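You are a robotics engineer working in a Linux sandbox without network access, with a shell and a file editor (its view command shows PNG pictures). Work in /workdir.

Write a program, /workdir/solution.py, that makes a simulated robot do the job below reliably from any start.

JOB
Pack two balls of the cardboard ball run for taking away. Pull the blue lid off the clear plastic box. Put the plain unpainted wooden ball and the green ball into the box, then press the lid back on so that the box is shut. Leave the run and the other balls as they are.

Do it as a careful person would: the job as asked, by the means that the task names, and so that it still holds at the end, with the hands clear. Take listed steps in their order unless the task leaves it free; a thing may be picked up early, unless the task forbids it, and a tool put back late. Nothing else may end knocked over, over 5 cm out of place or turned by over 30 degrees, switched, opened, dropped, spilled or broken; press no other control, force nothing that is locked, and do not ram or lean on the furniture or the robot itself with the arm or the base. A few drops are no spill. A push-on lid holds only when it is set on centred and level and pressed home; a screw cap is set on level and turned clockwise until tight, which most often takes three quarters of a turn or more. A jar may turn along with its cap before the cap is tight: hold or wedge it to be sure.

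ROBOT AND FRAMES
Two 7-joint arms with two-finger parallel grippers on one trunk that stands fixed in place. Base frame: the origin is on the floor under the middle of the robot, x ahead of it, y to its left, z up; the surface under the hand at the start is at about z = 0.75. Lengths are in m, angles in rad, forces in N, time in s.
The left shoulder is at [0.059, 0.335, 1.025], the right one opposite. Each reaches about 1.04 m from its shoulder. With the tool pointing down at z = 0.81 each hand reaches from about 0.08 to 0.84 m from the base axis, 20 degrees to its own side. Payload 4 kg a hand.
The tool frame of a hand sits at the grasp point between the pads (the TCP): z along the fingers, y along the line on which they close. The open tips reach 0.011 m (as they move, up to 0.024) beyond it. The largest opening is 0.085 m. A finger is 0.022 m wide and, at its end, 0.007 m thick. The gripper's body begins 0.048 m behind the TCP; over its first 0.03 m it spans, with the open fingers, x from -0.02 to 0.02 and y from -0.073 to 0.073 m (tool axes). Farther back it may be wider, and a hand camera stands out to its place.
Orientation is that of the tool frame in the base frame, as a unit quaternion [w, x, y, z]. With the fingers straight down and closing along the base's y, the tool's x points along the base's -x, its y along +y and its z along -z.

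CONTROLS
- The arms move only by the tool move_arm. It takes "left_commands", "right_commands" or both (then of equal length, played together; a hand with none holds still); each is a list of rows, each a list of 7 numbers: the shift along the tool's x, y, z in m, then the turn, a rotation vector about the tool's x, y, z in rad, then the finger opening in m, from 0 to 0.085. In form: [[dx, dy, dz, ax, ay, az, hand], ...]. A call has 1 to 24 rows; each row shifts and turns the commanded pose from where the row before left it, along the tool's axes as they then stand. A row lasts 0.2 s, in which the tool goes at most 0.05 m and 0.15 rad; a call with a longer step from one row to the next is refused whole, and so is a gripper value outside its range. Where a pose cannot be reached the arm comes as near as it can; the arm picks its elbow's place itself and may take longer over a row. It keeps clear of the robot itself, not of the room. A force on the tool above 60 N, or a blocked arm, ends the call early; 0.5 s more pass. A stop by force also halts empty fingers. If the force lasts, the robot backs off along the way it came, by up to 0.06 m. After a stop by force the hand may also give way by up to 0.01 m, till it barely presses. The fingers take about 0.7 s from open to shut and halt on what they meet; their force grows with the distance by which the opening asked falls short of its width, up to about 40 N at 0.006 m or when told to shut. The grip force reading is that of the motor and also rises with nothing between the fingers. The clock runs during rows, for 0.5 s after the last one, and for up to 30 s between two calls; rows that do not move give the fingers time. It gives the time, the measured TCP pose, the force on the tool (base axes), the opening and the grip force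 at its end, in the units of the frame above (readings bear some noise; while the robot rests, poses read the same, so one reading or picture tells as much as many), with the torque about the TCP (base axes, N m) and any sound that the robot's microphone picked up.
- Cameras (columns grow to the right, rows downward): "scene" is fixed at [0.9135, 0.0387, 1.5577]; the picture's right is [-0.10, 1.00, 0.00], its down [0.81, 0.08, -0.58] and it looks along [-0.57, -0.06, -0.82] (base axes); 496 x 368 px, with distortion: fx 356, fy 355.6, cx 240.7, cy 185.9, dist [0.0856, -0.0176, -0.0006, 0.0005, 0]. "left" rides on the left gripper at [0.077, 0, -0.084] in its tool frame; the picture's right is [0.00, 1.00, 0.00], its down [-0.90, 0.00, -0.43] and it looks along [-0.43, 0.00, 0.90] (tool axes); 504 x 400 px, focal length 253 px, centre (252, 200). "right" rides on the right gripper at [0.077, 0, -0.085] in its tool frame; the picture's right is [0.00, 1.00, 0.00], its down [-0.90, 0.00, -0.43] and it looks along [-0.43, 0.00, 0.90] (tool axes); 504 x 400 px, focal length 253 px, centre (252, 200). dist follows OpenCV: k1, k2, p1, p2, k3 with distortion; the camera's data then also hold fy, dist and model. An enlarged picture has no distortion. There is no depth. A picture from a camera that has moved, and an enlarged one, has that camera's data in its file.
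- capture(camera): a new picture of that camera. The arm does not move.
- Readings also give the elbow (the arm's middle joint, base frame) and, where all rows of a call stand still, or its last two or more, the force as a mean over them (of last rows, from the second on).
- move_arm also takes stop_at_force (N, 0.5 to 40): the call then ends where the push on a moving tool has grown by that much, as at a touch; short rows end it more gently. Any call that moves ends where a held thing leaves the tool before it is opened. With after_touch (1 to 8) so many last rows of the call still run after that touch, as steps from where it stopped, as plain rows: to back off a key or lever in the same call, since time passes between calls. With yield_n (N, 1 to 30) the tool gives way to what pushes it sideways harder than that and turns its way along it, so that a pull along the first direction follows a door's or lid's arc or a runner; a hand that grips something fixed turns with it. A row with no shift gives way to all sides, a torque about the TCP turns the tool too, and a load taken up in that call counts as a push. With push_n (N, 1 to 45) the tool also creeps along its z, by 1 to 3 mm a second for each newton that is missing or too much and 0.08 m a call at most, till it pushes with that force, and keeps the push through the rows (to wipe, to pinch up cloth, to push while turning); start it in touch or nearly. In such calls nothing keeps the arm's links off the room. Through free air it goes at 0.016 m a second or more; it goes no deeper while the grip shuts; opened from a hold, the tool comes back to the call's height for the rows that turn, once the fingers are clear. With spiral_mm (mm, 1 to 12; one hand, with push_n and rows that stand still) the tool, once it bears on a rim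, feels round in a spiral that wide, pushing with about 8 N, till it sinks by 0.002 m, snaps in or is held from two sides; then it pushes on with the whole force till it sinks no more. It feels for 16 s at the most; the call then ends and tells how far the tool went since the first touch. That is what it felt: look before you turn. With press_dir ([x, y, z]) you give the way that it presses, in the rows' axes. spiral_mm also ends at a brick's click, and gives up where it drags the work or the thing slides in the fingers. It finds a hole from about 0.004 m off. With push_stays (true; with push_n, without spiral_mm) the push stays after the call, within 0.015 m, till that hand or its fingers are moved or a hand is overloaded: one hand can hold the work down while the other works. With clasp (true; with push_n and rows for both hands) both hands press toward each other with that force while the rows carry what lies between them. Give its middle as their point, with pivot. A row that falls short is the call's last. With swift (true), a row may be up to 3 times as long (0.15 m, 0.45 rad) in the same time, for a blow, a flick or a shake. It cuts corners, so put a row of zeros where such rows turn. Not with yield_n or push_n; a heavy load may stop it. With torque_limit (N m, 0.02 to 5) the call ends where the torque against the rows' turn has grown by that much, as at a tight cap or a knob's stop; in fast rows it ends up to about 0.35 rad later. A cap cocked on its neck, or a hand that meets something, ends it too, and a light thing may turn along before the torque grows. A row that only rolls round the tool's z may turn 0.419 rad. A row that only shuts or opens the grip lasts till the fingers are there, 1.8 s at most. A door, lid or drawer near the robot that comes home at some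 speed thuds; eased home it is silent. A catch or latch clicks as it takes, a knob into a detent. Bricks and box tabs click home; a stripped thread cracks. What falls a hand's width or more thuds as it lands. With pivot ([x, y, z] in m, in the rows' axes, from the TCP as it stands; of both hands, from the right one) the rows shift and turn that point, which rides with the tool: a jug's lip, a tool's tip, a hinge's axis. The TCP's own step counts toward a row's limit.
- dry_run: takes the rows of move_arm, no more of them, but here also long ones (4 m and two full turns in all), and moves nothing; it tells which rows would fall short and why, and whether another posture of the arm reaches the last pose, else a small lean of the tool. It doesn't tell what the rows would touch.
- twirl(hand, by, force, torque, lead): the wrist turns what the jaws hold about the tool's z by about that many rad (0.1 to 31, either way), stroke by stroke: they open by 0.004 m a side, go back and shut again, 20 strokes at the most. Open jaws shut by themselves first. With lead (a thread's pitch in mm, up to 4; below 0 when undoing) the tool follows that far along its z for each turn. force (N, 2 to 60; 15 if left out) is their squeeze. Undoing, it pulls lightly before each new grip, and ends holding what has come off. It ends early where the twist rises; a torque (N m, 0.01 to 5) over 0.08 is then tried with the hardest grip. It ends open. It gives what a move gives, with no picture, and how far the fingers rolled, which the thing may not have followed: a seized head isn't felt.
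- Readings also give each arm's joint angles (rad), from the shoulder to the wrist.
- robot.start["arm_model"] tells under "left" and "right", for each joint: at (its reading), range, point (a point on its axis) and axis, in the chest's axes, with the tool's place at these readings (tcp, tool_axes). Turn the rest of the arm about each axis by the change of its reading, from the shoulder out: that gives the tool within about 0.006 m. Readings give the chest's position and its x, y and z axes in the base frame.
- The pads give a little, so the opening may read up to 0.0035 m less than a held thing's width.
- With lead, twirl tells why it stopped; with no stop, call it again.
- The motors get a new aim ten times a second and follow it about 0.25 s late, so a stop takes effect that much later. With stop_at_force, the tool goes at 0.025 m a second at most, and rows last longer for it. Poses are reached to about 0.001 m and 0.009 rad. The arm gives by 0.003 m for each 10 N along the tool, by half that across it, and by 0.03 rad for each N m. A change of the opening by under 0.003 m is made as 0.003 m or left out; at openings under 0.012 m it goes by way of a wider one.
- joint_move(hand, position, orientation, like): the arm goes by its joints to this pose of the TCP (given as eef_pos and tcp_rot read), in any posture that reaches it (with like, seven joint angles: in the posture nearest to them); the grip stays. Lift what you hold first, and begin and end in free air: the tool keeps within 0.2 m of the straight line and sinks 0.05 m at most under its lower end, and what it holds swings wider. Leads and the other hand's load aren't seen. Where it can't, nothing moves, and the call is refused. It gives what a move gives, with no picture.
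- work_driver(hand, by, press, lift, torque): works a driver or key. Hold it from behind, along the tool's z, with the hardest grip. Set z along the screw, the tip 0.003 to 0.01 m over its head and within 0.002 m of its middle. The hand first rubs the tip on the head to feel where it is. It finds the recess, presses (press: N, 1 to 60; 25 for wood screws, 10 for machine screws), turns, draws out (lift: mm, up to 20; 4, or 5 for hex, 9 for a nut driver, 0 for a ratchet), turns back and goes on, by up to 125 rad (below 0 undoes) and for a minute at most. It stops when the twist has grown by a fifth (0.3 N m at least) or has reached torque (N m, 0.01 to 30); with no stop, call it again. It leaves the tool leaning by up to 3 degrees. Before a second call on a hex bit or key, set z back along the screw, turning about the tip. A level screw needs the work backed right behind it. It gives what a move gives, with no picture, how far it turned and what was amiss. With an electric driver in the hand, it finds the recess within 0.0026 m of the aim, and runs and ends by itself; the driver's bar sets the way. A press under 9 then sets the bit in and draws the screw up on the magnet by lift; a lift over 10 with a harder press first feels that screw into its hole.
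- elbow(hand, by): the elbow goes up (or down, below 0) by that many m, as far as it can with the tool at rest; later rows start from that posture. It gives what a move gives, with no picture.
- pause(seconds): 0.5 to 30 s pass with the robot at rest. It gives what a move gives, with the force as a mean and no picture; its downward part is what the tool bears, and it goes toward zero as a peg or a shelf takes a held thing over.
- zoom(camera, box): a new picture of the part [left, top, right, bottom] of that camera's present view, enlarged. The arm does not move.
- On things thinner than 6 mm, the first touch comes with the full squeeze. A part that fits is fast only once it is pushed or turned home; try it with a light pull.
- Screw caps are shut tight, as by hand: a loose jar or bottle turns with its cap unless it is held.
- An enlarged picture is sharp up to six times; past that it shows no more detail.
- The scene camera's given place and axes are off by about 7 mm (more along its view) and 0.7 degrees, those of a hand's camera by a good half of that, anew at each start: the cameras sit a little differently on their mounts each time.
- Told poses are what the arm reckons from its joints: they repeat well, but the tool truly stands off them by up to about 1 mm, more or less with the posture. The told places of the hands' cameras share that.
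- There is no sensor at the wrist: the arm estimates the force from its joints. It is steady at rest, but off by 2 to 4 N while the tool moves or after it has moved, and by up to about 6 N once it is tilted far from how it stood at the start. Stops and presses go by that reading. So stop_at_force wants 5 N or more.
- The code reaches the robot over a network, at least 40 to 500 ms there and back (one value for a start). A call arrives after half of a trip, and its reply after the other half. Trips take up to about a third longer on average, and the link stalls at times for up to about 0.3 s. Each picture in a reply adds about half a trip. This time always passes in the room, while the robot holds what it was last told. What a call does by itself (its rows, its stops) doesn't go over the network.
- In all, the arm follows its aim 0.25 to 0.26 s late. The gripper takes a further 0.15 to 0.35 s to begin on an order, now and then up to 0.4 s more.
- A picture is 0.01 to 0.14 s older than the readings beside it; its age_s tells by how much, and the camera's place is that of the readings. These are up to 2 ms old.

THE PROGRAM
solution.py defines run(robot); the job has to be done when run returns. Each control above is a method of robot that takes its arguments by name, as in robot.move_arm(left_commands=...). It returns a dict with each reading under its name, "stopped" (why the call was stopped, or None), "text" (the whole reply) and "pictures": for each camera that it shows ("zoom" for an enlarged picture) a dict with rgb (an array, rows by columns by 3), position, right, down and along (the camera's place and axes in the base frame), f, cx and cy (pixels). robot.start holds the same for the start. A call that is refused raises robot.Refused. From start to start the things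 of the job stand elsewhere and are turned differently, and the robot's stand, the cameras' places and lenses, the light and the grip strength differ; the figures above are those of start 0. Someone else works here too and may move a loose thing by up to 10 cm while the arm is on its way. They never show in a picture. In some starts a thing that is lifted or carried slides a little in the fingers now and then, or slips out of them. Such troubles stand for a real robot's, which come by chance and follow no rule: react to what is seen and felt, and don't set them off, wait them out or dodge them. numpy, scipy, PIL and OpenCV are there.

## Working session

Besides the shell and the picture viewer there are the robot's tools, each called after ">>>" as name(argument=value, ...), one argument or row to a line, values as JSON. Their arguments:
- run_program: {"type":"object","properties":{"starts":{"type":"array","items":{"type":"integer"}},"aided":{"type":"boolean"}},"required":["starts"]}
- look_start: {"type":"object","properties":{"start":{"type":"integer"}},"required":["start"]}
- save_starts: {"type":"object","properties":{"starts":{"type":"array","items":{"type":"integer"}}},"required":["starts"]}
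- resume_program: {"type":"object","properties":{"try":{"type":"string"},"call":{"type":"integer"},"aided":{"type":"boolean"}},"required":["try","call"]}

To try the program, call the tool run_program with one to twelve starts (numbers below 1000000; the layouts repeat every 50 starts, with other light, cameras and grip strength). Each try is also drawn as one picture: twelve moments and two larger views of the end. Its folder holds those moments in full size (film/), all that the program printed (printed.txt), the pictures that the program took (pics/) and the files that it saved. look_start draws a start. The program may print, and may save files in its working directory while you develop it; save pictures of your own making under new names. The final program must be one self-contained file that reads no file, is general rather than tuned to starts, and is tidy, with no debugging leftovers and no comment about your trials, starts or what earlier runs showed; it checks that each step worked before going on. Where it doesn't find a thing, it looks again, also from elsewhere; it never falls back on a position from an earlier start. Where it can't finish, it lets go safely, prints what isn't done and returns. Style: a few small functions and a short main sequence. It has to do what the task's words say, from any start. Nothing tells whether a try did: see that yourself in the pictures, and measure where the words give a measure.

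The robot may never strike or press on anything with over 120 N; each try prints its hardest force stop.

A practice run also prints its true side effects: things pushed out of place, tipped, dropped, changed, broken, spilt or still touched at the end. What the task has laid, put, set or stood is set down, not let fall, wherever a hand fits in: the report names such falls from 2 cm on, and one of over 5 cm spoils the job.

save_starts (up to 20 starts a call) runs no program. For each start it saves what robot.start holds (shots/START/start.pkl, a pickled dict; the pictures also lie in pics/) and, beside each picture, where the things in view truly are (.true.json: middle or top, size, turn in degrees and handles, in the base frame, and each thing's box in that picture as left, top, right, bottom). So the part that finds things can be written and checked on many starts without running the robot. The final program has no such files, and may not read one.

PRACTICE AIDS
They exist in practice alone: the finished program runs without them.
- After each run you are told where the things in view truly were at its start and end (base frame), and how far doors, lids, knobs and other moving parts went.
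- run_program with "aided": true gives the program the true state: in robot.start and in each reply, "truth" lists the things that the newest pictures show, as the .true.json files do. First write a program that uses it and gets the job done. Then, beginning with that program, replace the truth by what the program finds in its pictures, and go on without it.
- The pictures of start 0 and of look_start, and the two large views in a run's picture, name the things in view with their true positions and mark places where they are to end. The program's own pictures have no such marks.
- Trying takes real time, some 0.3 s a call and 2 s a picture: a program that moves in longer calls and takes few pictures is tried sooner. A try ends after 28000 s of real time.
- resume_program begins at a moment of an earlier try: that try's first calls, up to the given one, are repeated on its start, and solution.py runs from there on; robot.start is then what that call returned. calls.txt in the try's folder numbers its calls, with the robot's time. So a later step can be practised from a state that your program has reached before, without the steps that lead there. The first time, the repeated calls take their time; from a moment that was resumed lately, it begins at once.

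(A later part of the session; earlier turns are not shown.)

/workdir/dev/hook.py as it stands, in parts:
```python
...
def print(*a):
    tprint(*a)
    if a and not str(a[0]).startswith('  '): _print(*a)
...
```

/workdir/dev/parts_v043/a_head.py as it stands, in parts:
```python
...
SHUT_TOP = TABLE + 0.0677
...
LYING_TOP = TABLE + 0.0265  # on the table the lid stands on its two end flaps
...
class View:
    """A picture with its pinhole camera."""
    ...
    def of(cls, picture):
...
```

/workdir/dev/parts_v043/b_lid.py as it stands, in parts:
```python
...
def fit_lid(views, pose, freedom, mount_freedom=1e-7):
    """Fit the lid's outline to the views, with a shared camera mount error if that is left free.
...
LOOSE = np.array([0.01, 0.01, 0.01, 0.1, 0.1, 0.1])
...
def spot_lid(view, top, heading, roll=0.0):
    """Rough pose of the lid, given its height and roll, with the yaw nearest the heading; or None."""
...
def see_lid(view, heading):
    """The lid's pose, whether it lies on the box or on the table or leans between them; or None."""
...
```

View /workdir/runs/048_start120/film.png

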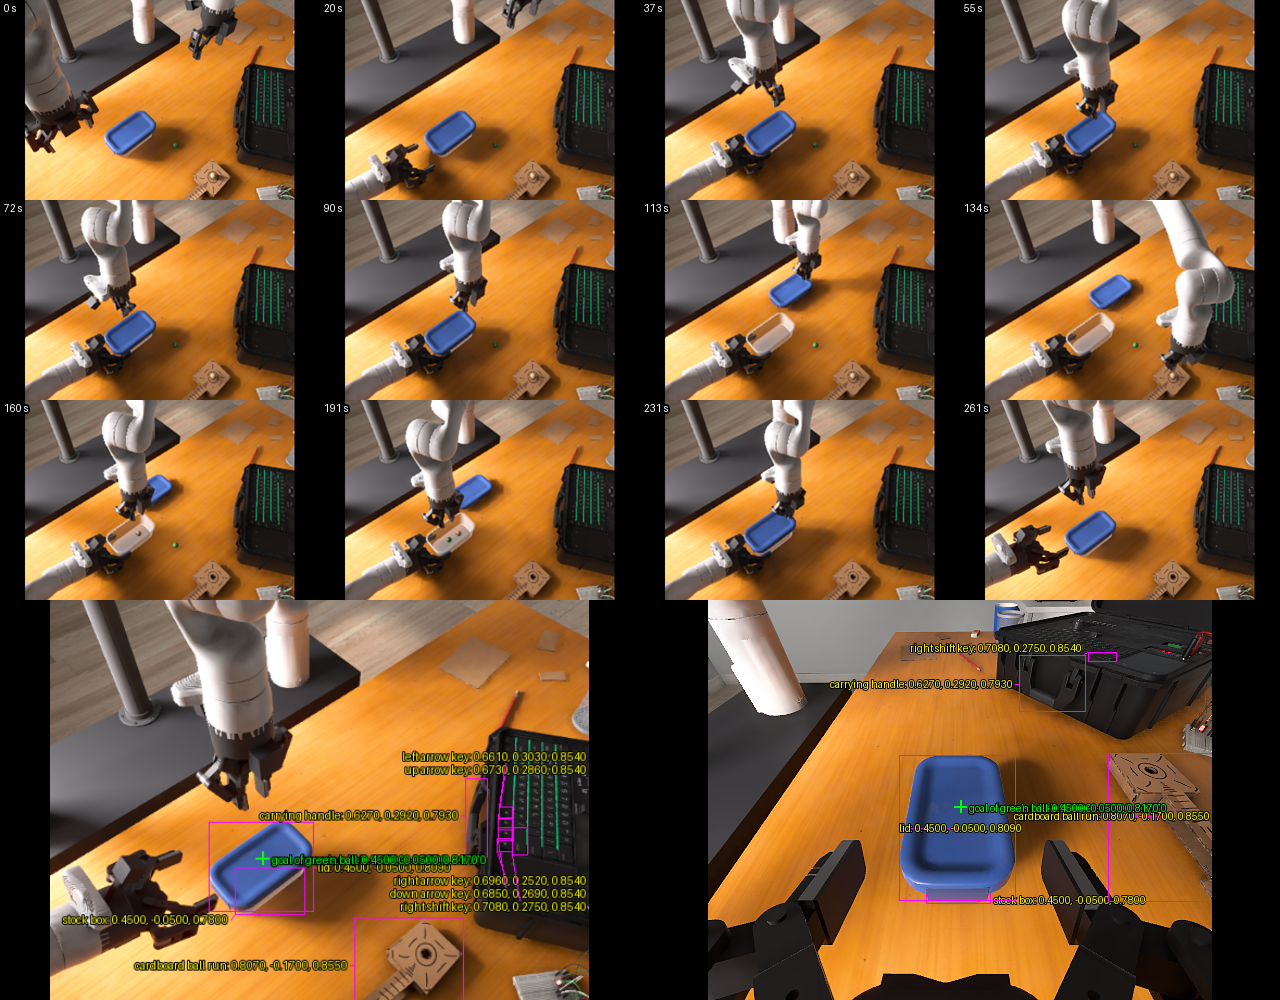

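>>> run_program(
  starts=[30,31,32,33,34,35,36,37,38,39],
)

```text
start 30: the program ran to its end; ended at 348 s after 205 calls; force stops 0; side effects: none; picture: runs/049_start30/film.png
truly, at the start (base frame, m): stock box middle [0.45, -0.1, 0.78], turned -90.0 degrees; wooden ball middle [0.724, 0.007, 0.778], turned -90.0 degrees; green ball middle [0.637, -0.01, 0.759], turned -23.0 degrees; up arrow key middle [0.673, 0.236, 0.854], slid to -0.0 (shut 0.0, open 0.002); left arrow key middle [0.661, 0.253, 0.854], slid to -0.0 (shut 0.0, open 0.002); down arrow key middle [0.685, 0.219, 0.854], slid to -0.0 (shut 0.0, open 0.002); right arrow key middle [0.696, 0.202, 0.854], slid to -0.0 (shut 0.0, open 0.002); space key middle [0.625, 0.304, 0.854], slid to -0.0 (shut 0.0, open 0.002); slash key middle [0.69, 0.251, 0.854], slid to -0.0 (shut 0.0, open 0.002); full stop key middle [0.68, 0.265, 0.854], slid to -0.0 (shut 0.0, open 0.002); comma key middle [0.671, 0.278, 0.854], slid to -0.0 (shut 0.0, open 0.002); right shift key middle [0.708, 0.225, 0.854], slid to -0.0 (shut 0.0, open 0.002); M key middle [0.661, 0.292, 0.854], slid to -0.0 (shut 0.0, open 0.002); N key middle [0.652, 0.306, 0.854], slid to -0.0 (shut 0.0, open 0.002); B key middle [0.642, 0.319, 0.854], slid to -0.0 (shut 0.0, open 0.002); carrying handle middle [0.627, 0.242, 0.793], turned to 0.0 degrees (shut 0.0, open 90.0)
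truly, at the end (base frame, m): stock box middle [0.45, -0.1, 0.78], turned -90.0 degrees; wooden ball middle [0.449, -0.073, 0.763], turned -73.0 degrees; green ball middle [0.448, -0.112, 0.763], turned -3.0 degrees; lid middle [0.451, 0.008, 0.798], turned -90.0 degrees; craft stick middle [0.495, -0.5, 0.751], turned -78.0 degrees; right arrow key middle [0.696, 0.202, 0.854], slid to -0.0 (shut 0.0, open 0.002); down arrow key middle [0.685, 0.219, 0.854], slid to -0.0 (shut 0.0, open 0.002); up arrow key middle [0.673, 0.236, 0.854], slid to -0.0 (shut 0.0, open 0.002); right shift key middle [0.708, 0.225, 0.854], slid to -0.0 (shut 0.0, open 0.002); carrying handle middle [0.627, 0.242, 0.793], turned to 0.0 degrees (shut 0.0, open 90.0); left arrow key middle [0.661, 0.253, 0.854], slid to -0.0 (shut 0.0, open 0.002); cardboard ball run middle [0.807, -0.22, 0.855], turned -90.0 degrees; slash key middle [0.69, 0.251, 0.854], slid to -0.0 (shut 0.0, open 0.002); enter key middle [0.729, 0.235, 0.854], slid to -0.0 (shut 0.0, open 0.002); full stop key middle [0.68, 0.265, 0.854], slid to -0.0 (shut 0.0, open 0.002); comma key middle [0.671, 0.278, 0.854], slid to -0.0 (shut 0.0, open 0.002)
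truly, parts that move: up arrow key slides from 0 (shut) to 2 (open) mm: -0 at the start, -0 to -0 on the way, -0 at the end; left arrow key slides from 0 (shut) to 2 (open) mm: -0 at the start, -0 to -0 on the way, -0 at the end; down arrow key slides from 0 (shut) to 2 (open) mm: -0 at the start, -0 to -0 on the way, -0 at the end; right arrow key slides from 0 (shut) to 2 (open) mm: -0 at the start, -0 to -0 on the way, -0 at the end; space key slides from 0 (shut) to 2 (open) mm: -0 at the start, -0 to -0 on the way, -0 at the end; slash key slides from 0 (shut) to 2 (open) mm: -0 at the start, -0 to -0 on the way, -0 at the end; full stop key slides from 0 (shut) to 2 (open) mm: -0 at the start, -0 to -0 on the way, -0 at the end; comma key slides from 0 (shut) to 2 (open) mm: -0 at the start, -0 to -0 on the way, -0 at the end
Try 1: the left hand lost what it held.
Try 2: the left hand did not get to [ 0.573 -0.072  0.9  ].
Try 3: the left hand did not get to [ 0.616 -0.071  0.9  ].
Try 4: the left hand did not get to [ 0.577 -0.069  0.9  ].
Try 5: the left hand did not get to [ 0.616 -0.072  0.9  ].
Try 6: the left hand did not get to [ 0.615 -0.07   0.9  ].
Try 7: the left hand did not get to [ 0.617 -0.071  0.9  ].
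Try 8: the left hand did not get to [ 0.58  -0.073  0.9  ].
Stopped: a step failed 8 times. Not done: press the lid on.

start 31: the program ran to its end; ended at 258 s after 170 calls; force stops 0; side effects: none; picture: runs/049_start31/film.png
truly, at the start (base frame, m): stock box middle [0.45, -0.1, 0.78], turned -90.0 degrees; wooden ball middle [0.724, 0.007, 0.778], turned -90.0 degrees; green ball middle [0.481, 0.117, 0.759], turned 159.0 degrees; lid middle [0.45, -0.1, 0.809], turned -90.0 degrees; left arrow key middle [0.661, 0.253, 0.854], slid to -0.0 (shut 0.0, open 0.002); up arrow key middle [0.673, 0.236, 0.854], slid to -0.0 (shut 0.0, open 0.002); down arrow key middle [0.685, 0.219, 0.854], slid to -0.0 (shut 0.0, open 0.002); space key middle [0.625, 0.304, 0.854], slid to -0.0 (shut 0.0, open 0.002); right arrow key middle [0.696, 0.202, 0.854], slid to -0.0 (shut 0.0, open 0.002); carrying handle middle [0.627, 0.242, 0.793], turned to 0.0 degrees (shut 0.0, open 90.0); full stop key middle [0.68, 0.265, 0.854], slid to -0.0 (shut 0.0, open 0.002); comma key middle [0.671, 0.278, 0.854], slid to -0.0 (shut 0.0, open 0.002); slash key middle [0.69, 0.251, 0.854], slid to -0.0 (shut 0.0, open 0.002); M key middle [0.661, 0.292, 0.854], slid to -0.0 (shut 0.0, open 0.002); N key middle [0.652, 0.306, 0.854], slid to -0.0 (shut 0.0, open 0.002); alt key middle [0.589, 0.356, 0.854], slid to -0.0 (shut 0.0, open 0.002)
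truly, at the end (base frame, m): stock box middle [0.45, -0.1, 0.78], turned -90.0 degrees; wooden ball middle [0.45, -0.071, 0.763], turned -84.0 degrees; green ball middle [0.452, -0.111, 0.763], turned 176.0 degrees; lid middle [0.45, -0.1, 0.809], turned -90.0 degrees; cardboard ball run middle [0.807, -0.22, 0.855], turned -90.0 degrees; right arrow key middle [0.696, 0.202, 0.854], slid to -0.0 (shut 0.0, open 0.002); down arrow key middle [0.685, 0.219, 0.854], slid to -0.0 (shut 0.0, open 0.002); up arrow key middle [0.673, 0.236, 0.854], slid to -0.0 (shut 0.0, open 0.002); left arrow key middle [0.661, 0.253, 0.854], slid to -0.0 (shut 0.0, open 0.002); carrying handle middle [0.627, 0.242, 0.793], turned to 0.0 degrees (shut 0.0, open 90.0); right shift key middle [0.708, 0.225, 0.854], slid to -0.0 (shut 0.0, open 0.002); slash key middle [0.69, 0.251, 0.854], slid to -0.0 (shut 0.0, open 0.002)
truly, parts that move: left arrow key slides from 0 (shut) to 2 (open) mm: -0 at the start, -0 to -0 on the way, -0 at the end; up arrow key slides from 0 (shut) to 2 (open) mm: -0 at the start, -0 to -0 on the way, -0 at the end; down arrow key slides from 0 (shut) to 2 (open) mm: -0 at the start, -0 to -0 on the way, -0 at the end; space key slides from 0 (shut) to 2 (open) mm: -0 at the start, -0 to -0 on the way, -0 at the end; right arrow key slides from 0 (shut) to 2 (open) mm: -0 at the start, -0 to -0 on the way, -0 at the end; carrying handle turns from 0 (shut) to 90 (open) degrees: 0 at the start, 0 to 0 on the way, 0 at the end; full stop key slides from 0 (shut) to 2 (open) mm: -0 at the start, -0 to -0 on the way, -0 at the end; comma key slides from 0 (shut) to 2 (open) mm: -0 at the start, -0 to -0 on the way, -0 at the end
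Try 1: the left hand lost what it held.
Both balls are in the box and it is shut.

start 32: the program ran to its end; ended at 224 s after 143 calls; force stops 0; side effects: none; picture: runs/049_start32/film.png
truly, at the start (base frame, m): stock box middle [0.45, -0.1, 0.78], turned -90.0 degrees; wooden ball middle [0.724, 0.007, 0.778], turned -90.0 degrees; green ball middle [0.475, 0.122, 0.759], turned 130.0 degrees; left arrow key middle [0.661, 0.253, 0.854], slid to -0.0 (shut 0.0, open 0.002); space key middle [0.625, 0.304, 0.854], slid to -0.0 (shut 0.0, open 0.002); up arrow key middle [0.673, 0.236, 0.854], slid to -0.0 (shut 0.0, open 0.002); down arrow key middle [0.685, 0.219, 0.854], slid to -0.0 (shut 0.0, open 0.002); right arrow key middle [0.696, 0.202, 0.854], slid to -0.0 (shut 0.0, open 0.002); lid middle [0.45, -0.1, 0.809], turned -90.0 degrees; alt key middle [0.589, 0.356, 0.854], slid to -0.0 (shut 0.0, open 0.002); carrying handle middle [0.627, 0.242, 0.793], turned to 0.0 degrees (shut 0.0, open 90.0); M key middle [0.661, 0.292, 0.854], slid to -0.0 (shut 0.0, open 0.002); comma key middle [0.671, 0.278, 0.854], slid to -0.0 (shut 0.0, open 0.002); N key middle [0.652, 0.306, 0.854], slid to -0.0 (shut 0.0, open 0.002); full stop key middle [0.68, 0.265, 0.854], slid to -0.0 (shut 0.0, open 0.002); B key middle [0.642, 0.319, 0.854], slid to -0.0 (shut 0.0, open 0.002)
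truly, at the end (base frame, m): stock box middle [0.45, -0.1, 0.78], turned -90.0 degrees; wooden ball middle [0.451, -0.072, 0.763], turned -88.0 degrees; green ball middle [0.45, -0.11, 0.763], turned 147.0 degrees; lid middle [0.45, -0.1, 0.809], turned -90.0 degrees; craft stick middle [0.495, -0.5, 0.751], turned -78.0 degrees; cardboard ball run middle [0.807, -0.22, 0.855], turned -90.0 degrees; blue ball middle [0.558, -0.595, 0.769], turned 90.0 degrees; ball dish middle [0.545, -0.6, 0.768], turned -90.0 degrees; right arrow key middle [0.696, 0.202, 0.854], slid to -0.0 (shut 0.0, open 0.002); yellow ball middle [0.532, -0.606, 0.769], turned -90.0 degrees; down arrow key middle [0.685, 0.219, 0.854], slid to -0.0 (shut 0.0, open 0.002); up arrow key middle [0.673, 0.236, 0.854], slid to -0.0 (shut 0.0, open 0.002); left arrow key middle [0.661, 0.253, 0.854], slid to -0.0 (shut 0.0, open 0.002); carrying handle middle [0.627, 0.242, 0.793], turned to 0.0 degrees (shut 0.0, open 90.0); right shift key middle [0.708, 0.225, 0.854], slid to -0.0 (shut 0.0, open 0.002); slash key middle [0.69, 0.251, 0.854], slid to -0.0 (shut 0.0, open 0.002)
truly, parts that move: left arrow key slides from 0 (shut) to 2 (open) mm: -0 at the start, -0 to -0 on the way, -0 at the end; space key slides from 0 (shut) to 2 (open) mm: -0 at the start, -0 to -0 on the way, -0 at the end; up arrow key slides from 0 (shut) to 2 (open) mm: -0 at the start, -0 to -0 on the way, -0 at the end; down arrow key slides from 0 (shut) to 2 (open) mm: -0 at the start, -0 to -0 on the way, -0 at the end; right arrow key slides from 0 (shut) to 2 (open) mm: -0 at the start, -0 to -0 on the way, -0 at the end; alt key slides from 0 (shut) to 2 (open) mm: -0 at the start, -0 to -0 on the way, -0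 at the end; carrying handle turns from 0 (shut) to 90 (open) degrees: 0 at the start, 0 to 0 on the way, 0 at the end; M key slides from 0 (shut) to 2 (open) mm: -0 at the start, -0 to -0 on the way, -0 at the end
Both balls are in the box and it is shut.

start 33: the program ran to its end; ended at 219 s after 146 calls; force stops 0; side effects: none; picture: runs/049_start33/film.png
truly, at the start (base frame, m): stock box middle [0.45, -0.15, 0.78], turned -90.0 degrees; wooden ball middle [0.724, -0.043, 0.778], turned -90.0 degrees; green ball middle [0.479, -0.02, 0.759], turned 109.0 degrees; space key middle [0.625, 0.254, 0.854], slid to -0.0 (shut 0.0, open 0.002); left arrow key middle [0.661, 0.203, 0.854], slid to -0.0 (shut 0.0, open 0.002); up arrow key middle [0.673, 0.186, 0.854], slid to -0.0 (shut 0.0, open 0.002); down arrow key middle [0.684, 0.169, 0.854], slid to -0.0 (shut 0.0, open 0.002); lid middle [0.45, -0.15, 0.809], turned -90.0 degrees; alt key middle [0.589, 0.306, 0.854], slid to -0.0 (shut 0.0, open 0.002); right arrow key middle [0.696, 0.152, 0.854], slid to -0.0 (shut 0.0, open 0.002); M key middle [0.661, 0.242, 0.854], slid to -0.0 (shut 0.0, open 0.002); fn key middle [0.577, 0.323, 0.854], slid to -0.0 (shut 0.0, open 0.002); comma key middle [0.671, 0.228, 0.854], slid to -0.0 (shut 0.0, open 0.002); carrying handle middle [0.627, 0.192, 0.793], turned to 0.0 degrees (shut 0.0, open 90.0); full stop key middle [0.68, 0.215, 0.854], slid to -0.0 (shut 0.0, open 0.002); slash key middle [0.69, 0.201, 0.854], slid to -0.0 (shut 0.0, open 0.002)
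truly, at the end (base frame, m): stock box middle [0.45, -0.149, 0.78], turned -90.0 degrees; wooden ball middle [0.45, -0.121, 0.763], turned -90.0 degrees; green ball middle [0.449, -0.161, 0.763], turned 64.0 degrees; lid middle [0.45, -0.149, 0.809], turned -90.0 degrees; craft stick middle [0.495, -0.55, 0.751], turned -78.0 degrees; cardboard ball run middle [0.807, -0.27, 0.855], turned -90.0 degrees; right arrow key middle [0.696, 0.152, 0.854], slid to -0.0 (shut 0.0, open 0.002); down arrow key middle [0.684, 0.169, 0.854], slid to -0.0 (shut 0.0, open 0.002); up arrow key middle [0.673, 0.186, 0.854], slid to -0.0 (shut 0.0, open 0.002); left arrow key middle [0.661, 0.203, 0.854], slid to -0.0 (shut 0.0, open 0.002); carrying handle middle [0.627, 0.192, 0.793], turned to 0.0 degrees (shut 0.0, open 90.0); right shift key middle [0.708, 0.175, 0.854], slid to -0.0 (shut 0.0, open 0.002)
truly, parts that move: space key slides from 0 (shut) to 2 (open) mm: -0 at the start, -0 to -0 on the way, -0 at the end; left arrow key slides from 0 (shut) to 2 (open) mm: -0 at the start, -0 to -0 on the way, -0 at the end; up arrow key slides from 0 (shut) to 2 (open) mm: -0 at the start, -0 to -0 on the way, -0 at the end; down arrow key slides from 0 (shut) to 2 (open) mm: -0 at the start, -0 to -0 on the way, -0 at the end; alt key slides from 0 (shut) to 2 (open) mm: -0 at the start, -0 to -0 on the way, -0 at the end; right arrow key slides from 0 (shut) to 2 (open) mm: -0 at the start, -0 to -0 on the way, -0 at the end; M key slides from 0 (shut) to 2 (open) mm: -0 at the start, -0 to -0 on the way, -0 at the end; fn key slides from 0 (shut) to 2 (open) mm: -0 at the start, -0 to -0 on the way, -0 at the end
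Both balls are in the box and it is shut.

start 34: the program ran to its end; ended at 230 s after 156 calls; force stops 0; side effects: none; picture: runs/049_start34/film.png
truly, at the start (base frame, m): stock box middle [0.45, -0.15, 0.78], turned -90.0 degrees; wooden ball middle [0.724, -0.043, 0.778], turned -90.0 degrees; green ball middle [0.49, 0.007, 0.759], turned -69.0 degrees; lid middle [0.45, -0.15, 0.809], turned -90.0 degrees; down arrow key middle [0.684, 0.169, 0.854], slid to -0.0 (shut 0.0, open 0.002); up arrow key middle [0.673, 0.186, 0.854], slid to -0.0 (shut 0.0, open 0.002); right arrow key middle [0.696, 0.152, 0.854], slid to -0.0 (shut 0.0, open 0.002); left arrow key middle [0.661, 0.203, 0.854], slid to -0.0 (shut 0.0, open 0.002); right shift key middle [0.708, 0.175, 0.854], slid to -0.0 (shut 0.0, open 0.002); slash key middle [0.69, 0.201, 0.854], slid to -0.0 (shut 0.0, open 0.002); full stop key middle [0.68, 0.215, 0.854], slid to -0.0 (shut 0.0, open 0.002); space key middle [0.625, 0.254, 0.854], slid to -0.0 (shut 0.0, open 0.002); comma key middle [0.671, 0.228, 0.854], slid to -0.0 (shut 0.0, open 0.002); M key middle [0.661, 0.242, 0.854], slid to -0.0 (shut 0.0, open 0.002); N key middle [0.652, 0.256, 0.854], slid to -0.0 (shut 0.0, open 0.002); apostrophe key middle [0.713, 0.207, 0.854], slid to -0.0 (shut 0.0, open 0.002)
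truly, at the end (base frame, m): stock box middle [0.451, -0.149, 0.78], turned -90.0 degrees; wooden ball middle [0.452, -0.121, 0.763], turned -92.0 degrees; green ball middle [0.451, -0.161, 0.763], turned -41.0 degrees; lid middle [0.451, -0.149, 0.809], turned -90.0 degrees; craft stick middle [0.495, -0.55, 0.751], turned -78.0 degrees; cardboard ball run middle [0.808, -0.27, 0.855], turned -90.0 degrees; right arrow key middle [0.696, 0.152, 0.854], slid to -0.0 (shut 0.0, open 0.002); down arrow key middle [0.684, 0.169, 0.854], slid to -0.0 (shut 0.0, open 0.002); up arrow key middle [0.673, 0.186, 0.854], slid to -0.0 (shut 0.0, open 0.002); left arrow key middle [0.661, 0.203, 0.854], slid to -0.0 (shut 0.0, open 0.002); carrying handle middle [0.627, 0.192, 0.793], turned to 0.0 degrees (shut 0.0, open 90.0); right shift key middle [0.708, 0.175, 0.854], slid to -0.0 (shut 0.0, open 0.002)
truly, parts that move: down arrow key slides from 0 (shut) to 2 (open) mm: -0 at the start, -0 to -0 on the way, -0 at the end; up arrow key slides from 0 (shut) to 2 (open) mm: -0 at the start, -0 to -0 on the way, -0 at the end; right arrow key slides from 0 (shut) to 2 (open) mm: -0 at the start, -0 to -0 on the way, -0 at the end; left arrow key slides from 0 (shut) to 2 (open) mm: -0 at the start, -0 to -0 on the way, -0 at the end; right shift key slides from 0 (shut) to 2 (open) mm: -0 at the start, -0 to -0 on the way, -0 at the end; slash key slides from 0 (shut) to 2 (open) mm: -0 at the start, -0 to -0 on the way, -0 at the end; full stop key slides from 0 (shut) to 2 (open) mm: -0 at the start, -0 to -0 on the way, -0 at the end; space key slides from 0 (shut) to 2 (open) mm: -0 at the start, -0 to -0 on the way, -0 at the end
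Both balls are in the box and it is shut.

start 35: the program ran to its end; ended at 224 s after 144 calls; force stops 0; side effects: none; picture: runs/049_start35/film.png
truly, at the start (base frame, m): stock box middle [0.45, -0.1, 0.78], turned -90.0 degrees; wooden ball middle [0.724, 0.007, 0.778], turned -90.0 degrees; green ball middle [0.56, -0.034, 0.759], turned 34.0 degrees; lid middle [0.45, -0.1, 0.809], turned -90.0 degrees; left arrow key middle [0.661, 0.253, 0.854], slid to -0.0 (shut 0.0, open 0.002); up arrow key middle [0.673, 0.236, 0.854], slid to -0.0 (shut 0.0, open 0.002); down arrow key middle [0.685, 0.219, 0.854], slid to -0.0 (shut 0.0, open 0.002); right arrow key middle [0.696, 0.202, 0.854], slid to -0.0 (shut 0.0, open 0.002); space key middle [0.625, 0.304, 0.854], slid to -0.0 (shut 0.0, open 0.002); carrying handle middle [0.627, 0.242, 0.793], turned to 0.0 degrees (shut 0.0, open 90.0); full stop key middle [0.68, 0.265, 0.854], slid to -0.0 (shut 0.0, open 0.002); slash key middle [0.69, 0.251, 0.854], slid to -0.0 (shut 0.0, open 0.002); comma key middle [0.671, 0.278, 0.854], slid to -0.0 (shut 0.0, open 0.002); M key middle [0.661, 0.292, 0.854], slid to -0.0 (shut 0.0, open 0.002); right shift key middle [0.708, 0.225, 0.854], slid to -0.0 (shut 0.0, open 0.002); N key middle [0.652, 0.306, 0.854], slid to -0.0 (shut 0.0, open 0.002)
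truly, at the end (base frame, m): stock box middle [0.451, -0.099, 0.78], turned -90.0 degrees; wooden ball middle [0.453, -0.072, 0.763], turned -86.0 degrees; green ball middle [0.453, -0.112, 0.763], turned 60.0 degrees; lid middle [0.451, -0.099, 0.809], turned -90.0 degrees; cardboard ball run middle [0.808, -0.22, 0.855], turned -90.0 degrees; right arrow key middle [0.696, 0.202, 0.854], slid to -0.0 (shut 0.0, open 0.002); down arrow key middle [0.685, 0.219, 0.854], slid to -0.0 (shut 0.0, open 0.002); up arrow key middle [0.673, 0.236, 0.854], slid to -0.0 (shut 0.0, open 0.002); left arrow key middle [0.661, 0.253, 0.854], slid to -0.0 (shut 0.0, open 0.002); carrying handle middle [0.627, 0.242, 0.793], turned to 0.0 degrees (shut 0.0, open 90.0); right shift key middle [0.708, 0.225, 0.854], slid to -0.0 (shut 0.0, open 0.002)
truly, parts that move: left arrow key slides from 0 (shut) to 2 (open) mm: -0 at the start, -0 to -0 on the way, -0 at the end; up arrow key slides from 0 (shut) to 2 (open) mm: -0 at the start, -0 to -0 on the way, -0 at the end; down arrow key slides from 0 (shut) to 2 (open) mm: -0 at the start, -0 to -0 on the way, -0 at the end; right arrow key slides from 0 (shut) to 2 (open) mm: -0 at the start, -0 to -0 on the way, -0 at the end; space key slides from 0 (shut) to 2 (open) mm: -0 at the start, -0 to -0 on the way, -0 at the end; carrying handle turns from 0 (shut) to 90 (open) degrees: 0 at the start, 0 to 0 on the way, 0 at the end; full stop key slides from 0 (shut) to 2 (open) mm: -0 at the start, -0 to -0 on the way, -0 at the end; slash key slides from 0 (shut) to 2 (open) mm: -0 at the start, -0 to -0 on the way, -0 at the end
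Both balls are in the box and it is shut.

start 36: the program ran to its end; ended at 262 s after 152 calls; force stops 0; side effects: none; picture: runs/049_start36/film.png
truly, at the start (base frame, m): stock box middle [0.45, -0.1, 0.78], turned -90.0 degrees; wooden ball middle [0.724, 0.007, 0.778], turned -90.0 degrees; green ball middle [0.539, 0.028, 0.759], turned -34.0 degrees; lid middle [0.45, -0.1, 0.809], turned -90.0 degrees; left arrow key middle [0.661, 0.253, 0.854], slid to -0.0 (shut 0.0, open 0.002); up arrow key middle [0.673, 0.236, 0.854], slid to -0.0 (shut 0.0, open 0.002); space key middle [0.625, 0.304, 0.854], slid to -0.0 (shut 0.0, open 0.002); down arrow key middle [0.685, 0.219, 0.854], slid to -0.0 (shut 0.0, open 0.002); right arrow key middle [0.696, 0.202, 0.854], slid to -0.0 (shut 0.0, open 0.002); full stop key middle [0.68, 0.265, 0.854], slid to -0.0 (shut 0.0, open 0.002); alt key middle [0.589, 0.356, 0.854], slid to -0.0 (shut 0.0, open 0.002); slash key middle [0.69, 0.251, 0.854], slid to -0.0 (shut 0.0, open 0.002); carrying handle middle [0.627, 0.242, 0.793], turned to 0.0 degrees (shut 0.0, open 90.0); right shift key middle [0.708, 0.225, 0.854], slid to -0.0 (shut 0.0, open 0.002); V key middle [0.633, 0.333, 0.854], slid to -0.0 (shut 0.0, open 0.002); fn key middle [0.577, 0.373, 0.854], slid to -0.0 (shut 0.0, open 0.002)
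truly, at the end (base frame, m): stock box middle [0.451, -0.099, 0.78], turned -90.0 degrees; wooden ball middle [0.452, -0.072, 0.763], turned -84.0 degrees; green ball middle [0.451, -0.111, 0.763], turned -11.0 degrees; lid middle [0.451, -0.099, 0.809], turned -90.0 degrees; craft stick middle [0.495, -0.5, 0.751], turned -78.0 degrees; cardboard ball run middle [0.808, -0.219, 0.855], turned -90.0 degrees; right arrow key middle [0.696, 0.202, 0.854], slid to -0.0 (shut 0.0, open 0.002); down arrow key middle [0.685, 0.219, 0.854], slid to -0.0 (shut 0.0, open 0.002); up arrow key middle [0.673, 0.236, 0.854], slid to -0.0 (shut 0.0, open 0.002); left arrow key middle [0.661, 0.253, 0.854], slid to -0.0 (shut 0.0, open 0.002); carrying handle middle [0.627, 0.242, 0.793], turned to 0.0 degrees (shut 0.0, open 90.0); right shift key middle [0.708, 0.225, 0.854], slid to -0.0 (shut 0.0, open 0.002)
truly, parts that move: left arrow key slides from 0 (shut) to 2 (open) mm: -0 at the start, -0 to -0 on the way, -0 at the end; up arrow key slides from 0 (shut) to 2 (open) mm: -0 at the start, -0 to -0 on the way, -0 at the end; space key slides from 0 (shut) to 2 (open) mm: -0 at the start, -0 to -0 on the way, -0 at the end; down arrow key slides from 0 (shut) to 2 (open) mm: -0 at the start, -0 to -0 on the way, -0 at the end; right arrow key slides from 0 (shut) to 2 (open) mm: -0 at the start, -0 to -0 on the way, -0 at the end; full stop key slides from 0 (shut) to 2 (open) mm: -0 at the start, -0 to -0 on the way, -0 at the end; alt key slides from 0 (shut) to 2 (open) mm: -0 at the start, -0 to -0 on the way, -0 at the end; slash key slides from 0 (shut) to 2 (open) mm: -0 at the start, -0 to -0 on the way, -0 at the end
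Both balls are in the box and it is shut.

start 37: the program ran to its end; ended at 242 s after 144 calls; force stops 0; side effects: none; picture: runs/049_start37/film.png
truly, at the start (base frame, m): stock box middle [0.45, -0.1, 0.78], turned -90.0 degrees; wooden ball middle [0.724, 0.007, 0.778], turned -90.0 degrees; green ball middle [0.575, -0.069, 0.759], turned 120.0 degrees; lid middle [0.45, -0.1, 0.809], turned -90.0 degrees; up arrow key middle [0.673, 0.236, 0.854], slid to -0.0 (shut 0.0, open 0.002); down arrow key middle [0.685, 0.219, 0.854], slid to -0.0 (shut 0.0, open 0.002); left arrow key middle [0.661, 0.253, 0.854], slid to -0.0 (shut 0.0, open 0.002); right arrow key middle [0.696, 0.202, 0.854], slid to -0.0 (shut 0.0, open 0.002); space key middle [0.625, 0.304, 0.854], slid to -0.0 (shut 0.0, open 0.002); slash key middle [0.69, 0.251, 0.854], slid to -0.0 (shut 0.0, open 0.002); right shift key middle [0.708, 0.225, 0.854], slid to -0.0 (shut 0.0, open 0.002); full stop key middle [0.68, 0.265, 0.854], slid to -0.0 (shut 0.0, open 0.002); comma key middle [0.671, 0.278, 0.854], slid to -0.0 (shut 0.0, open 0.002); M key middle [0.661, 0.292, 0.854], slid to -0.0 (shut 0.0, open 0.002); N key middle [0.652, 0.306, 0.854], slid to -0.0 (shut 0.0, open 0.002); carrying handle middle [0.627, 0.242, 0.793], turned to 0.0 degrees (shut 0.0, open 90.0)
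truly, at the end (base frame, m): stock box middle [0.45, -0.1, 0.78], turned -90.0 degrees; wooden ball middle [0.453, -0.072, 0.763], turned -86.0 degrees; green ball middle [0.453, -0.112, 0.763], turned 147.0 degrees; lid middle [0.45, -0.1, 0.809], turned -90.0 degrees; cardboard ball run middle [0.808, -0.22, 0.855], turned -90.0 degrees; right arrow key middle [0.696, 0.202, 0.854], slid to -0.0 (shut 0.0, open 0.002); down arrow key middle [0.685, 0.219, 0.854], slid to -0.0 (shut 0.0, open 0.002); up arrow key middle [0.673, 0.236, 0.854], slid to -0.0 (shut 0.0, open 0.002); left arrow key middle [0.661, 0.253, 0.854], slid to -0.0 (shut 0.0, open 0.002); carrying handle middle [0.627, 0.242, 0.793], turned to 0.0 degrees (shut 0.0, open 90.0); right shift key middle [0.708, 0.225, 0.854], slid to -0.0 (shut 0.0, open 0.002)
truly, parts that move: up arrow key slides from 0 (shut) to 2 (open) mm: -0 at the start, -0 to -0 on the way, -0 at the end; down arrow key slides from 0 (shut) to 2 (open) mm: -0 at the start, -0 to -0 on the way, -0 at the end; left arrow key slides from 0 (shut) to 2 (open) mm: -0 at the start, -0 to -0 on the way, -0 at the end; right arrow key slides from 0 (shut) to 2 (open) mm: -0 at the start, -0 to -0 on the way, -0 at the end; space key slides from 0 (shut) to 2 (open) mm: -0 at the start, -0 to -0 on the way, -0 at the end; slash key slides from 0 (shut) to 2 (open) mm: -0 at the start, -0 to -0 on the way, -0 at the end; right shift key slides from 0 (shut) to 2 (open) mm: -0 at the start, -0 to -0 on the way, -0 at the end; full stop key slides from 0 (shut) to 2 (open) mm: -0 at the start, -0 to -0 on the way, -0 at the end
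Both balls are in the box and it is shut.

start 38: the program ran to its end; ended at 216 s after 145 calls; force stops 0; side effects: none; picture: runs/049_start38/film.png
truly, at the start (base frame, m): stock box middle [0.45, -0.05, 0.78], turned -90.0 degrees; wooden ball middle [0.724, 0.058, 0.778], turned -90.0 degrees; green ball middle [0.541, -0.015, 0.759], turned 120.0 degrees; lid middle [0.45, -0.05, 0.809], turned -90.0 degrees; left arrow key middle [0.661, 0.303, 0.854], slid to -0.0 (shut 0.0, open 0.002); space key middle [0.625, 0.355, 0.854], slid to -0.0 (shut 0.0, open 0.002); up arrow key middle [0.673, 0.286, 0.854], slid to -0.0 (shut 0.0, open 0.002); down arrow key middle [0.684, 0.269, 0.854], slid to -0.0 (shut 0.0, open 0.002); right arrow key middle [0.696, 0.252, 0.854], slid to -0.0 (shut 0.0, open 0.002); alt key middle [0.589, 0.406, 0.854], slid to -0.0 (shut 0.0, open 0.002); carrying handle middle [0.627, 0.292, 0.793], turned to 0.0 degrees (shut 0.0, open 90.0); comma key middle [0.671, 0.328, 0.854], slid to -0.0 (shut 0.0, open 0.002); full stop key middle [0.68, 0.315, 0.854], slid to -0.0 (shut 0.0, open 0.002); fn key middle [0.577, 0.423, 0.854], slid to -0.0 (shut 0.0, open 0.002); slash key middle [0.69, 0.301, 0.854], slid to -0.0 (shut 0.0, open 0.002); C key middle [0.623, 0.397, 0.854], slid to -0.0 (shut 0.0, open 0.002)
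truly, at the end (base frame, m): stock box middle [0.451, -0.049, 0.78], turned -90.0 degrees; wooden ball middle [0.451, -0.021, 0.763], turned -86.0 degrees; green ball middle [0.452, -0.062, 0.763], turned 146.0 degrees; lid middle [0.451, -0.049, 0.809], turned -90.0 degrees; craft stick middle [0.495, -0.45, 0.751], turned -78.0 degrees; cardboard ball run middle [0.808, -0.17, 0.855], turned -90.0 degrees; blue ball middle [0.558, -0.545, 0.769], turned 90.0 degrees; ball dish middle [0.545, -0.55, 0.768], turned -90.0 degrees; yellow ball middle [0.532, -0.555, 0.769], turned -90.0 degrees; right arrow key middle [0.696, 0.252, 0.854], slid to -0.0 (shut 0.0, open 0.002); down arrow key middle [0.684, 0.269, 0.854], slid to -0.0 (shut 0.0, open 0.002); red ball middle [0.55, -0.563, 0.769], turned 90.0 degrees; up arrow key middle [0.673, 0.286, 0.854], slid to -0.0 (shut 0.0, open 0.002); left arrow key middle [0.661, 0.303, 0.854], slid to -0.0 (shut 0.0, open 0.002); carrying handle middle [0.627, 0.292, 0.793], turned to 0.0 degrees (shut 0.0, open 90.0); right shift key middle [0.708, 0.275, 0.854], slid to -0.0 (shut 0.0, open 0.002)
truly, parts that move: left arrow key slides from 0 (shut) to 2 (open) mm: -0 at the start, -0 to -0 on the way, -0 at the end; space key slides from 0 (shut) to 2 (open) mm: -0 at the start, -0 to -0 on the way, -0 at the end; up arrow key slides from 0 (shut) to 2 (open) mm: -0 at the start, -0 to -0 on the way, -0 at the end; down arrow key slides from 0 (shut) to 2 (open) mm: -0 at the start, -0 to -0 on the way, -0 at the end; right arrow key slides from 0 (shut) to 2 (open) mm: -0 at the start, -0 to -0 on the way, -0 at the end; alt key slides from 0 (shut) to 2 (open) mm: -0 at the start, -0 to -0 on the way, -0 at the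 end; carrying handle turns from 0 (shut) to 90 (open) degrees: 0 at the start, 0 to 0 on the way, 0 at the end; comma key slides from 0 (shut) to 2 (open) mm: -0 at the start, -0 to -0 on the way, -0 at the end
Both balls are in the box and it is shut.

start 39: the program ran to its end; ended at 241 s after 147 calls; force stops 0; side effects: none; picture: runs/049_start39/film.png
truly, at the start (base frame, m): stock box middle [0.45, -0.1, 0.78], turned -90.0 degrees; wooden ball middle [0.724, 0.007, 0.778], turned -90.0 degrees; green ball middle [0.607, 0.01, 0.759], turned -159.0 degrees; lid middle [0.45, -0.1, 0.809], turned -90.0 degrees; space key middle [0.625, 0.304, 0.854], slid to -0.0 (shut 0.0, open 0.002); left arrow key middle [0.661, 0.253, 0.854], slid to -0.0 (shut 0.0, open 0.002); up arrow key middle [0.673, 0.236, 0.854], slid to -0.0 (shut 0.0, open 0.002); down arrow key middle [0.685, 0.219, 0.854], slid to -0.0 (shut 0.0, open 0.002); alt key middle [0.589, 0.356, 0.854], slid to -0.0 (shut 0.0, open 0.002); right arrow key middle [0.696, 0.202, 0.854], slid to -0.0 (shut 0.0, open 0.002); M key middle [0.661, 0.292, 0.854], slid to -0.0 (shut 0.0, open 0.002); N key middle [0.652, 0.306, 0.854], slid to -0.0 (shut 0.0, open 0.002); comma key middle [0.671, 0.278, 0.854], slid to -0.0 (shut 0.0, open 0.002); fn key middle [0.577, 0.373, 0.854], slid to -0.0 (shut 0.0, open 0.002); B key middle [0.642, 0.319, 0.854], slid to -0.0 (shut 0.0, open 0.002); full stop key middle [0.68, 0.265, 0.854], slid to -0.0 (shut 0.0, open 0.002)
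truly, at the end (base frame, m): stock box middle [0.451, -0.1, 0.78], turned -90.0 degrees; wooden ball middle [0.453, -0.071, 0.763], turned -89.0 degrees; green ball middle [0.453, -0.111, 0.763], turned -138.0 degrees; lid middle [0.451, -0.1, 0.809], turned -90.0 degrees; craft stick middle [0.495, -0.5, 0.751], turned -78.0 degrees; cardboard ball run middle [0.808, -0.22, 0.855], turned -90.0 degrees; blue ball middle [0.558, -0.595, 0.769], turned 90.0 degrees; right arrow key middle [0.696, 0.202, 0.854], slid to -0.0 (shut 0.0, open 0.002); ball dish middle [0.545, -0.6, 0.768], turned -90.0 degrees; yellow ball middle [0.532, -0.606, 0.769], turned -90.0 degrees; down arrow key middle [0.685, 0.219, 0.854], slid to -0.0 (shut 0.0, open 0.002); up arrow key middle [0.673, 0.236, 0.854], slid to -0.0 (shut 0.0, open 0.002); red ball middle [0.55, -0.613, 0.769], turned 90.0 degrees; left arrow key middle [0.661, 0.253, 0.854], slid to -0.0 (shut 0.0, open 0.002); carrying handle middle [0.627, 0.242, 0.793], turned to 0.0 degrees (shut 0.0, open 90.0); right shift key middle [0.708, 0.225, 0.854], slid to -0.0 (shut 0.0, open 0.002)
truly, parts that move: space key slides from 0 (shut) to 2 (open) mm: -0 at the start, -0 to -0 on the way, -0 at the end; left arrow key slides from 0 (shut) to 2 (open) mm: -0 at the start, -0 to -0 on the way, -0 at the end; up arrow key slides from 0 (shut) to 2 (open) mm: -0 at the start, -0 to -0 on the way, -0 at the end; down arrow key slides from 0 (shut) to 2 (open) mm: -0 at the start, -0 to -0 on the way, -0 at the end; alt key slides from 0 (shut) to 2 (open) mm: -0 at the start, -0 to -0 on the way, -0 at the end; right arrow key slides from 0 (shut) to 2 (open) mm: -0 at the start, -0 to -0 on the way, -0 at the end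; M key slides from 0 (shut) to 2 (open) mm: -0 at the start, -0 to -0 on the way, -0 at the end; N key slides from 0 (shut) to 2 (open) mm: -0 at the start, -0 to -0 on the way, -0 at the end
Both balls are in the box and it is shut.
```

```bash
cd /workdir; cp solution.py dev/solution_v049.py; cp -r parts dev/parts_v049; ls runs/049_start30 runs/049_start30/pics | tail -50; sed -n '108,150p' runs/049_start30/calls.txt | cut -c1-220
```

```text
106_left.json
106_left.png
107_zoom.json
107_zoom.png
111_left.json
111_left.png
114_left.json
114_left.png
115_zoom.json
115_zoom.png
120_left.json
120_left.png
121_zoom.json
121_zoom.png
136_left.json
136_left.png
137_zoom.json
137_zoom.png
141_right.json
141_right.png
144_left.json
144_left.png
162_right.json
162_right.png
165_left.json
165_left.png
173_right.json
173_right.png
176_left.json
176_left.png
184_right.json
184_right.png
187_left.json
187_left.png
195_right.json
195_right.png
198_left.json
198_left.png
206_right.json
206_right.png
209_left.json
209_left.png
217_right.json
217_right.png
220_left.json
220_left.png
227_right.json
227_right.png
231_left.json
231_left.png
108 197.4 s pause
109 197.8 s capture
110 198.4 s zoom
111 200.1 s pause
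112 201.5 s pause
113 201.9 s capture
114 203.9 s move_arm
115 205.3 s pause
116 205.7 s capture
117 207.5 s move_arm
118 212.2 s move_arm
119 213.2 s move_arm
120 214.3 s move_arm
121 216.5 s move_arm
122 218.2 s move_arm
123 222.2 s move_arm
124 224.8 s move_arm
125 230.5 s move_arm
126 231.4 s move_arm
127 232.9 s move_arm
128 234.8 s move_arm
129 236.2 s pause
130 237.6 s pause
131 237.9 s capture
132 240.0 s move_arm
133 241.4 s pause
134 241.7 s capture
135 245.8 s move_arm
136 246.9 s move_arm
137 248.0 s move_arm
138 249.1 s move_arm
139 250.4 s pause
140 251.8 s pause
141 252.1 s capture
142 255.4 s move_arm
143 256.8 s pause
144 257.2 s capture
145 260.6 s move_arm
146 261.7 s move_arm
147 262.7 s move_arm
148 263.8 s move_arm
149 265.2 s pause
150 266.6 s pause
```

View /workdir/runs/049_start30/film.png

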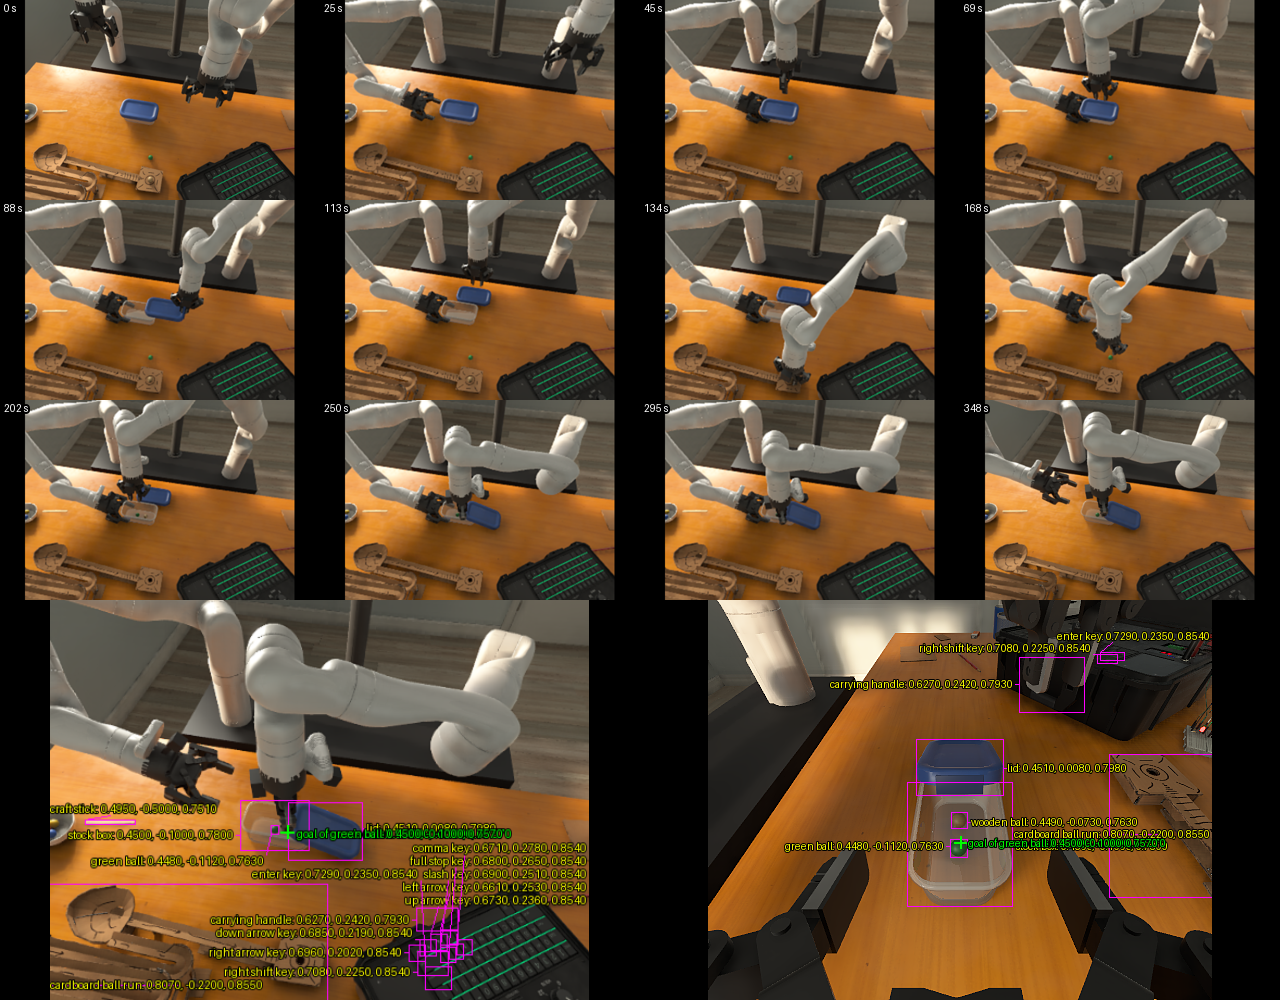

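```bash
cd /workdir; cat runs/049_start30/pics/144_left.json | head -c 900; echo; cat > dev/t30.py <<'E'
import sys,json,numpy as np,cv2
sys.path.insert(0,'/workdir')
import importlib.util
src=''.join(open(f'/workdir/parts/{n}').read() for n in sorted(__import__('os').listdir('/workdir/parts')) if n.endswith('.py'))
exec(src)
np.set_printoptions(suppress=True,precision=3,linewidth=150)
def load(p):
    j=json.load(open(p+'.json')); j['rgb']=cv2.imread(p+'.png')[...,::-1]
    return View.of(j)
if __name__=='__main__':
  for n in (144,165,176):
    v=load(f'runs/049_start30/pics/{n}_left')
    leaning = (SHUT_TOP + LYING_TOP) / 2
    for top, roll in ((SHUT_TOP, 0), (LYING_TOP, 0), (leaning, 0.7), (leaning, -0.7)):
        g=spot_lid(v,top,np.pi/2,roll)
        if g is None: print(None); continue
        f=fit_lid([v],g,LOOSE); print(g,f[0],round(f[2],2))
    print('=>',see_lid(v,np.pi/2))
E
python3 dev/t30.py
```

```text
{"position": [0.273, -0.0371, 0.9905], "right": [0.0179, 0.9999, -0.0072], "down": [0.902, -0.013, 0.4316], "along": [0.4314, -0.0143, -0.902], "f": 252.8, "cx": 252.0, "cy": 200.0, "age_s": 0.039}
[ 0.317 -0.055  0.818  0.     0.     1.556] [ 0.328 -0.059  0.775  0.011  0.005  1.554] 1.0
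[ 0.327 -0.059  0.776  0.     0.     1.556] [ 0.328 -0.059  0.775  0.011  0.005  1.554] 1.0
[ 0.322 -0.057  0.797  0.7    0.     1.556] [ 0.328 -0.059  0.775  0.013  0.005  1.554] 1.0
[ 0.322 -0.057  0.797 -0.7    0.     1.556] [ 0.328 -0.059  0.775  0.01   0.005  1.554] 1.0
=> [ 0.327 -0.059  0.775  0.     0.     1.555]
None
[ 0.5   -0.047  0.776  0.     0.     0.109] [ 0.602 -0.045  0.68  -0.228 -0.143 -0.124] 0.56
None
None
=> [ 0.602 -0.045  0.68  -0.228 -0.143 -0.124]
None
[ 0.5   -0.047  0.776  0.     0.     0.117] [ 0.603 -0.044  0.677 -0.22  -0.146 -0.12 ] 0.55
None
None
=> [ 0.603 -0.044  0.677 -0.22  -0.146 -0.12 ]
```

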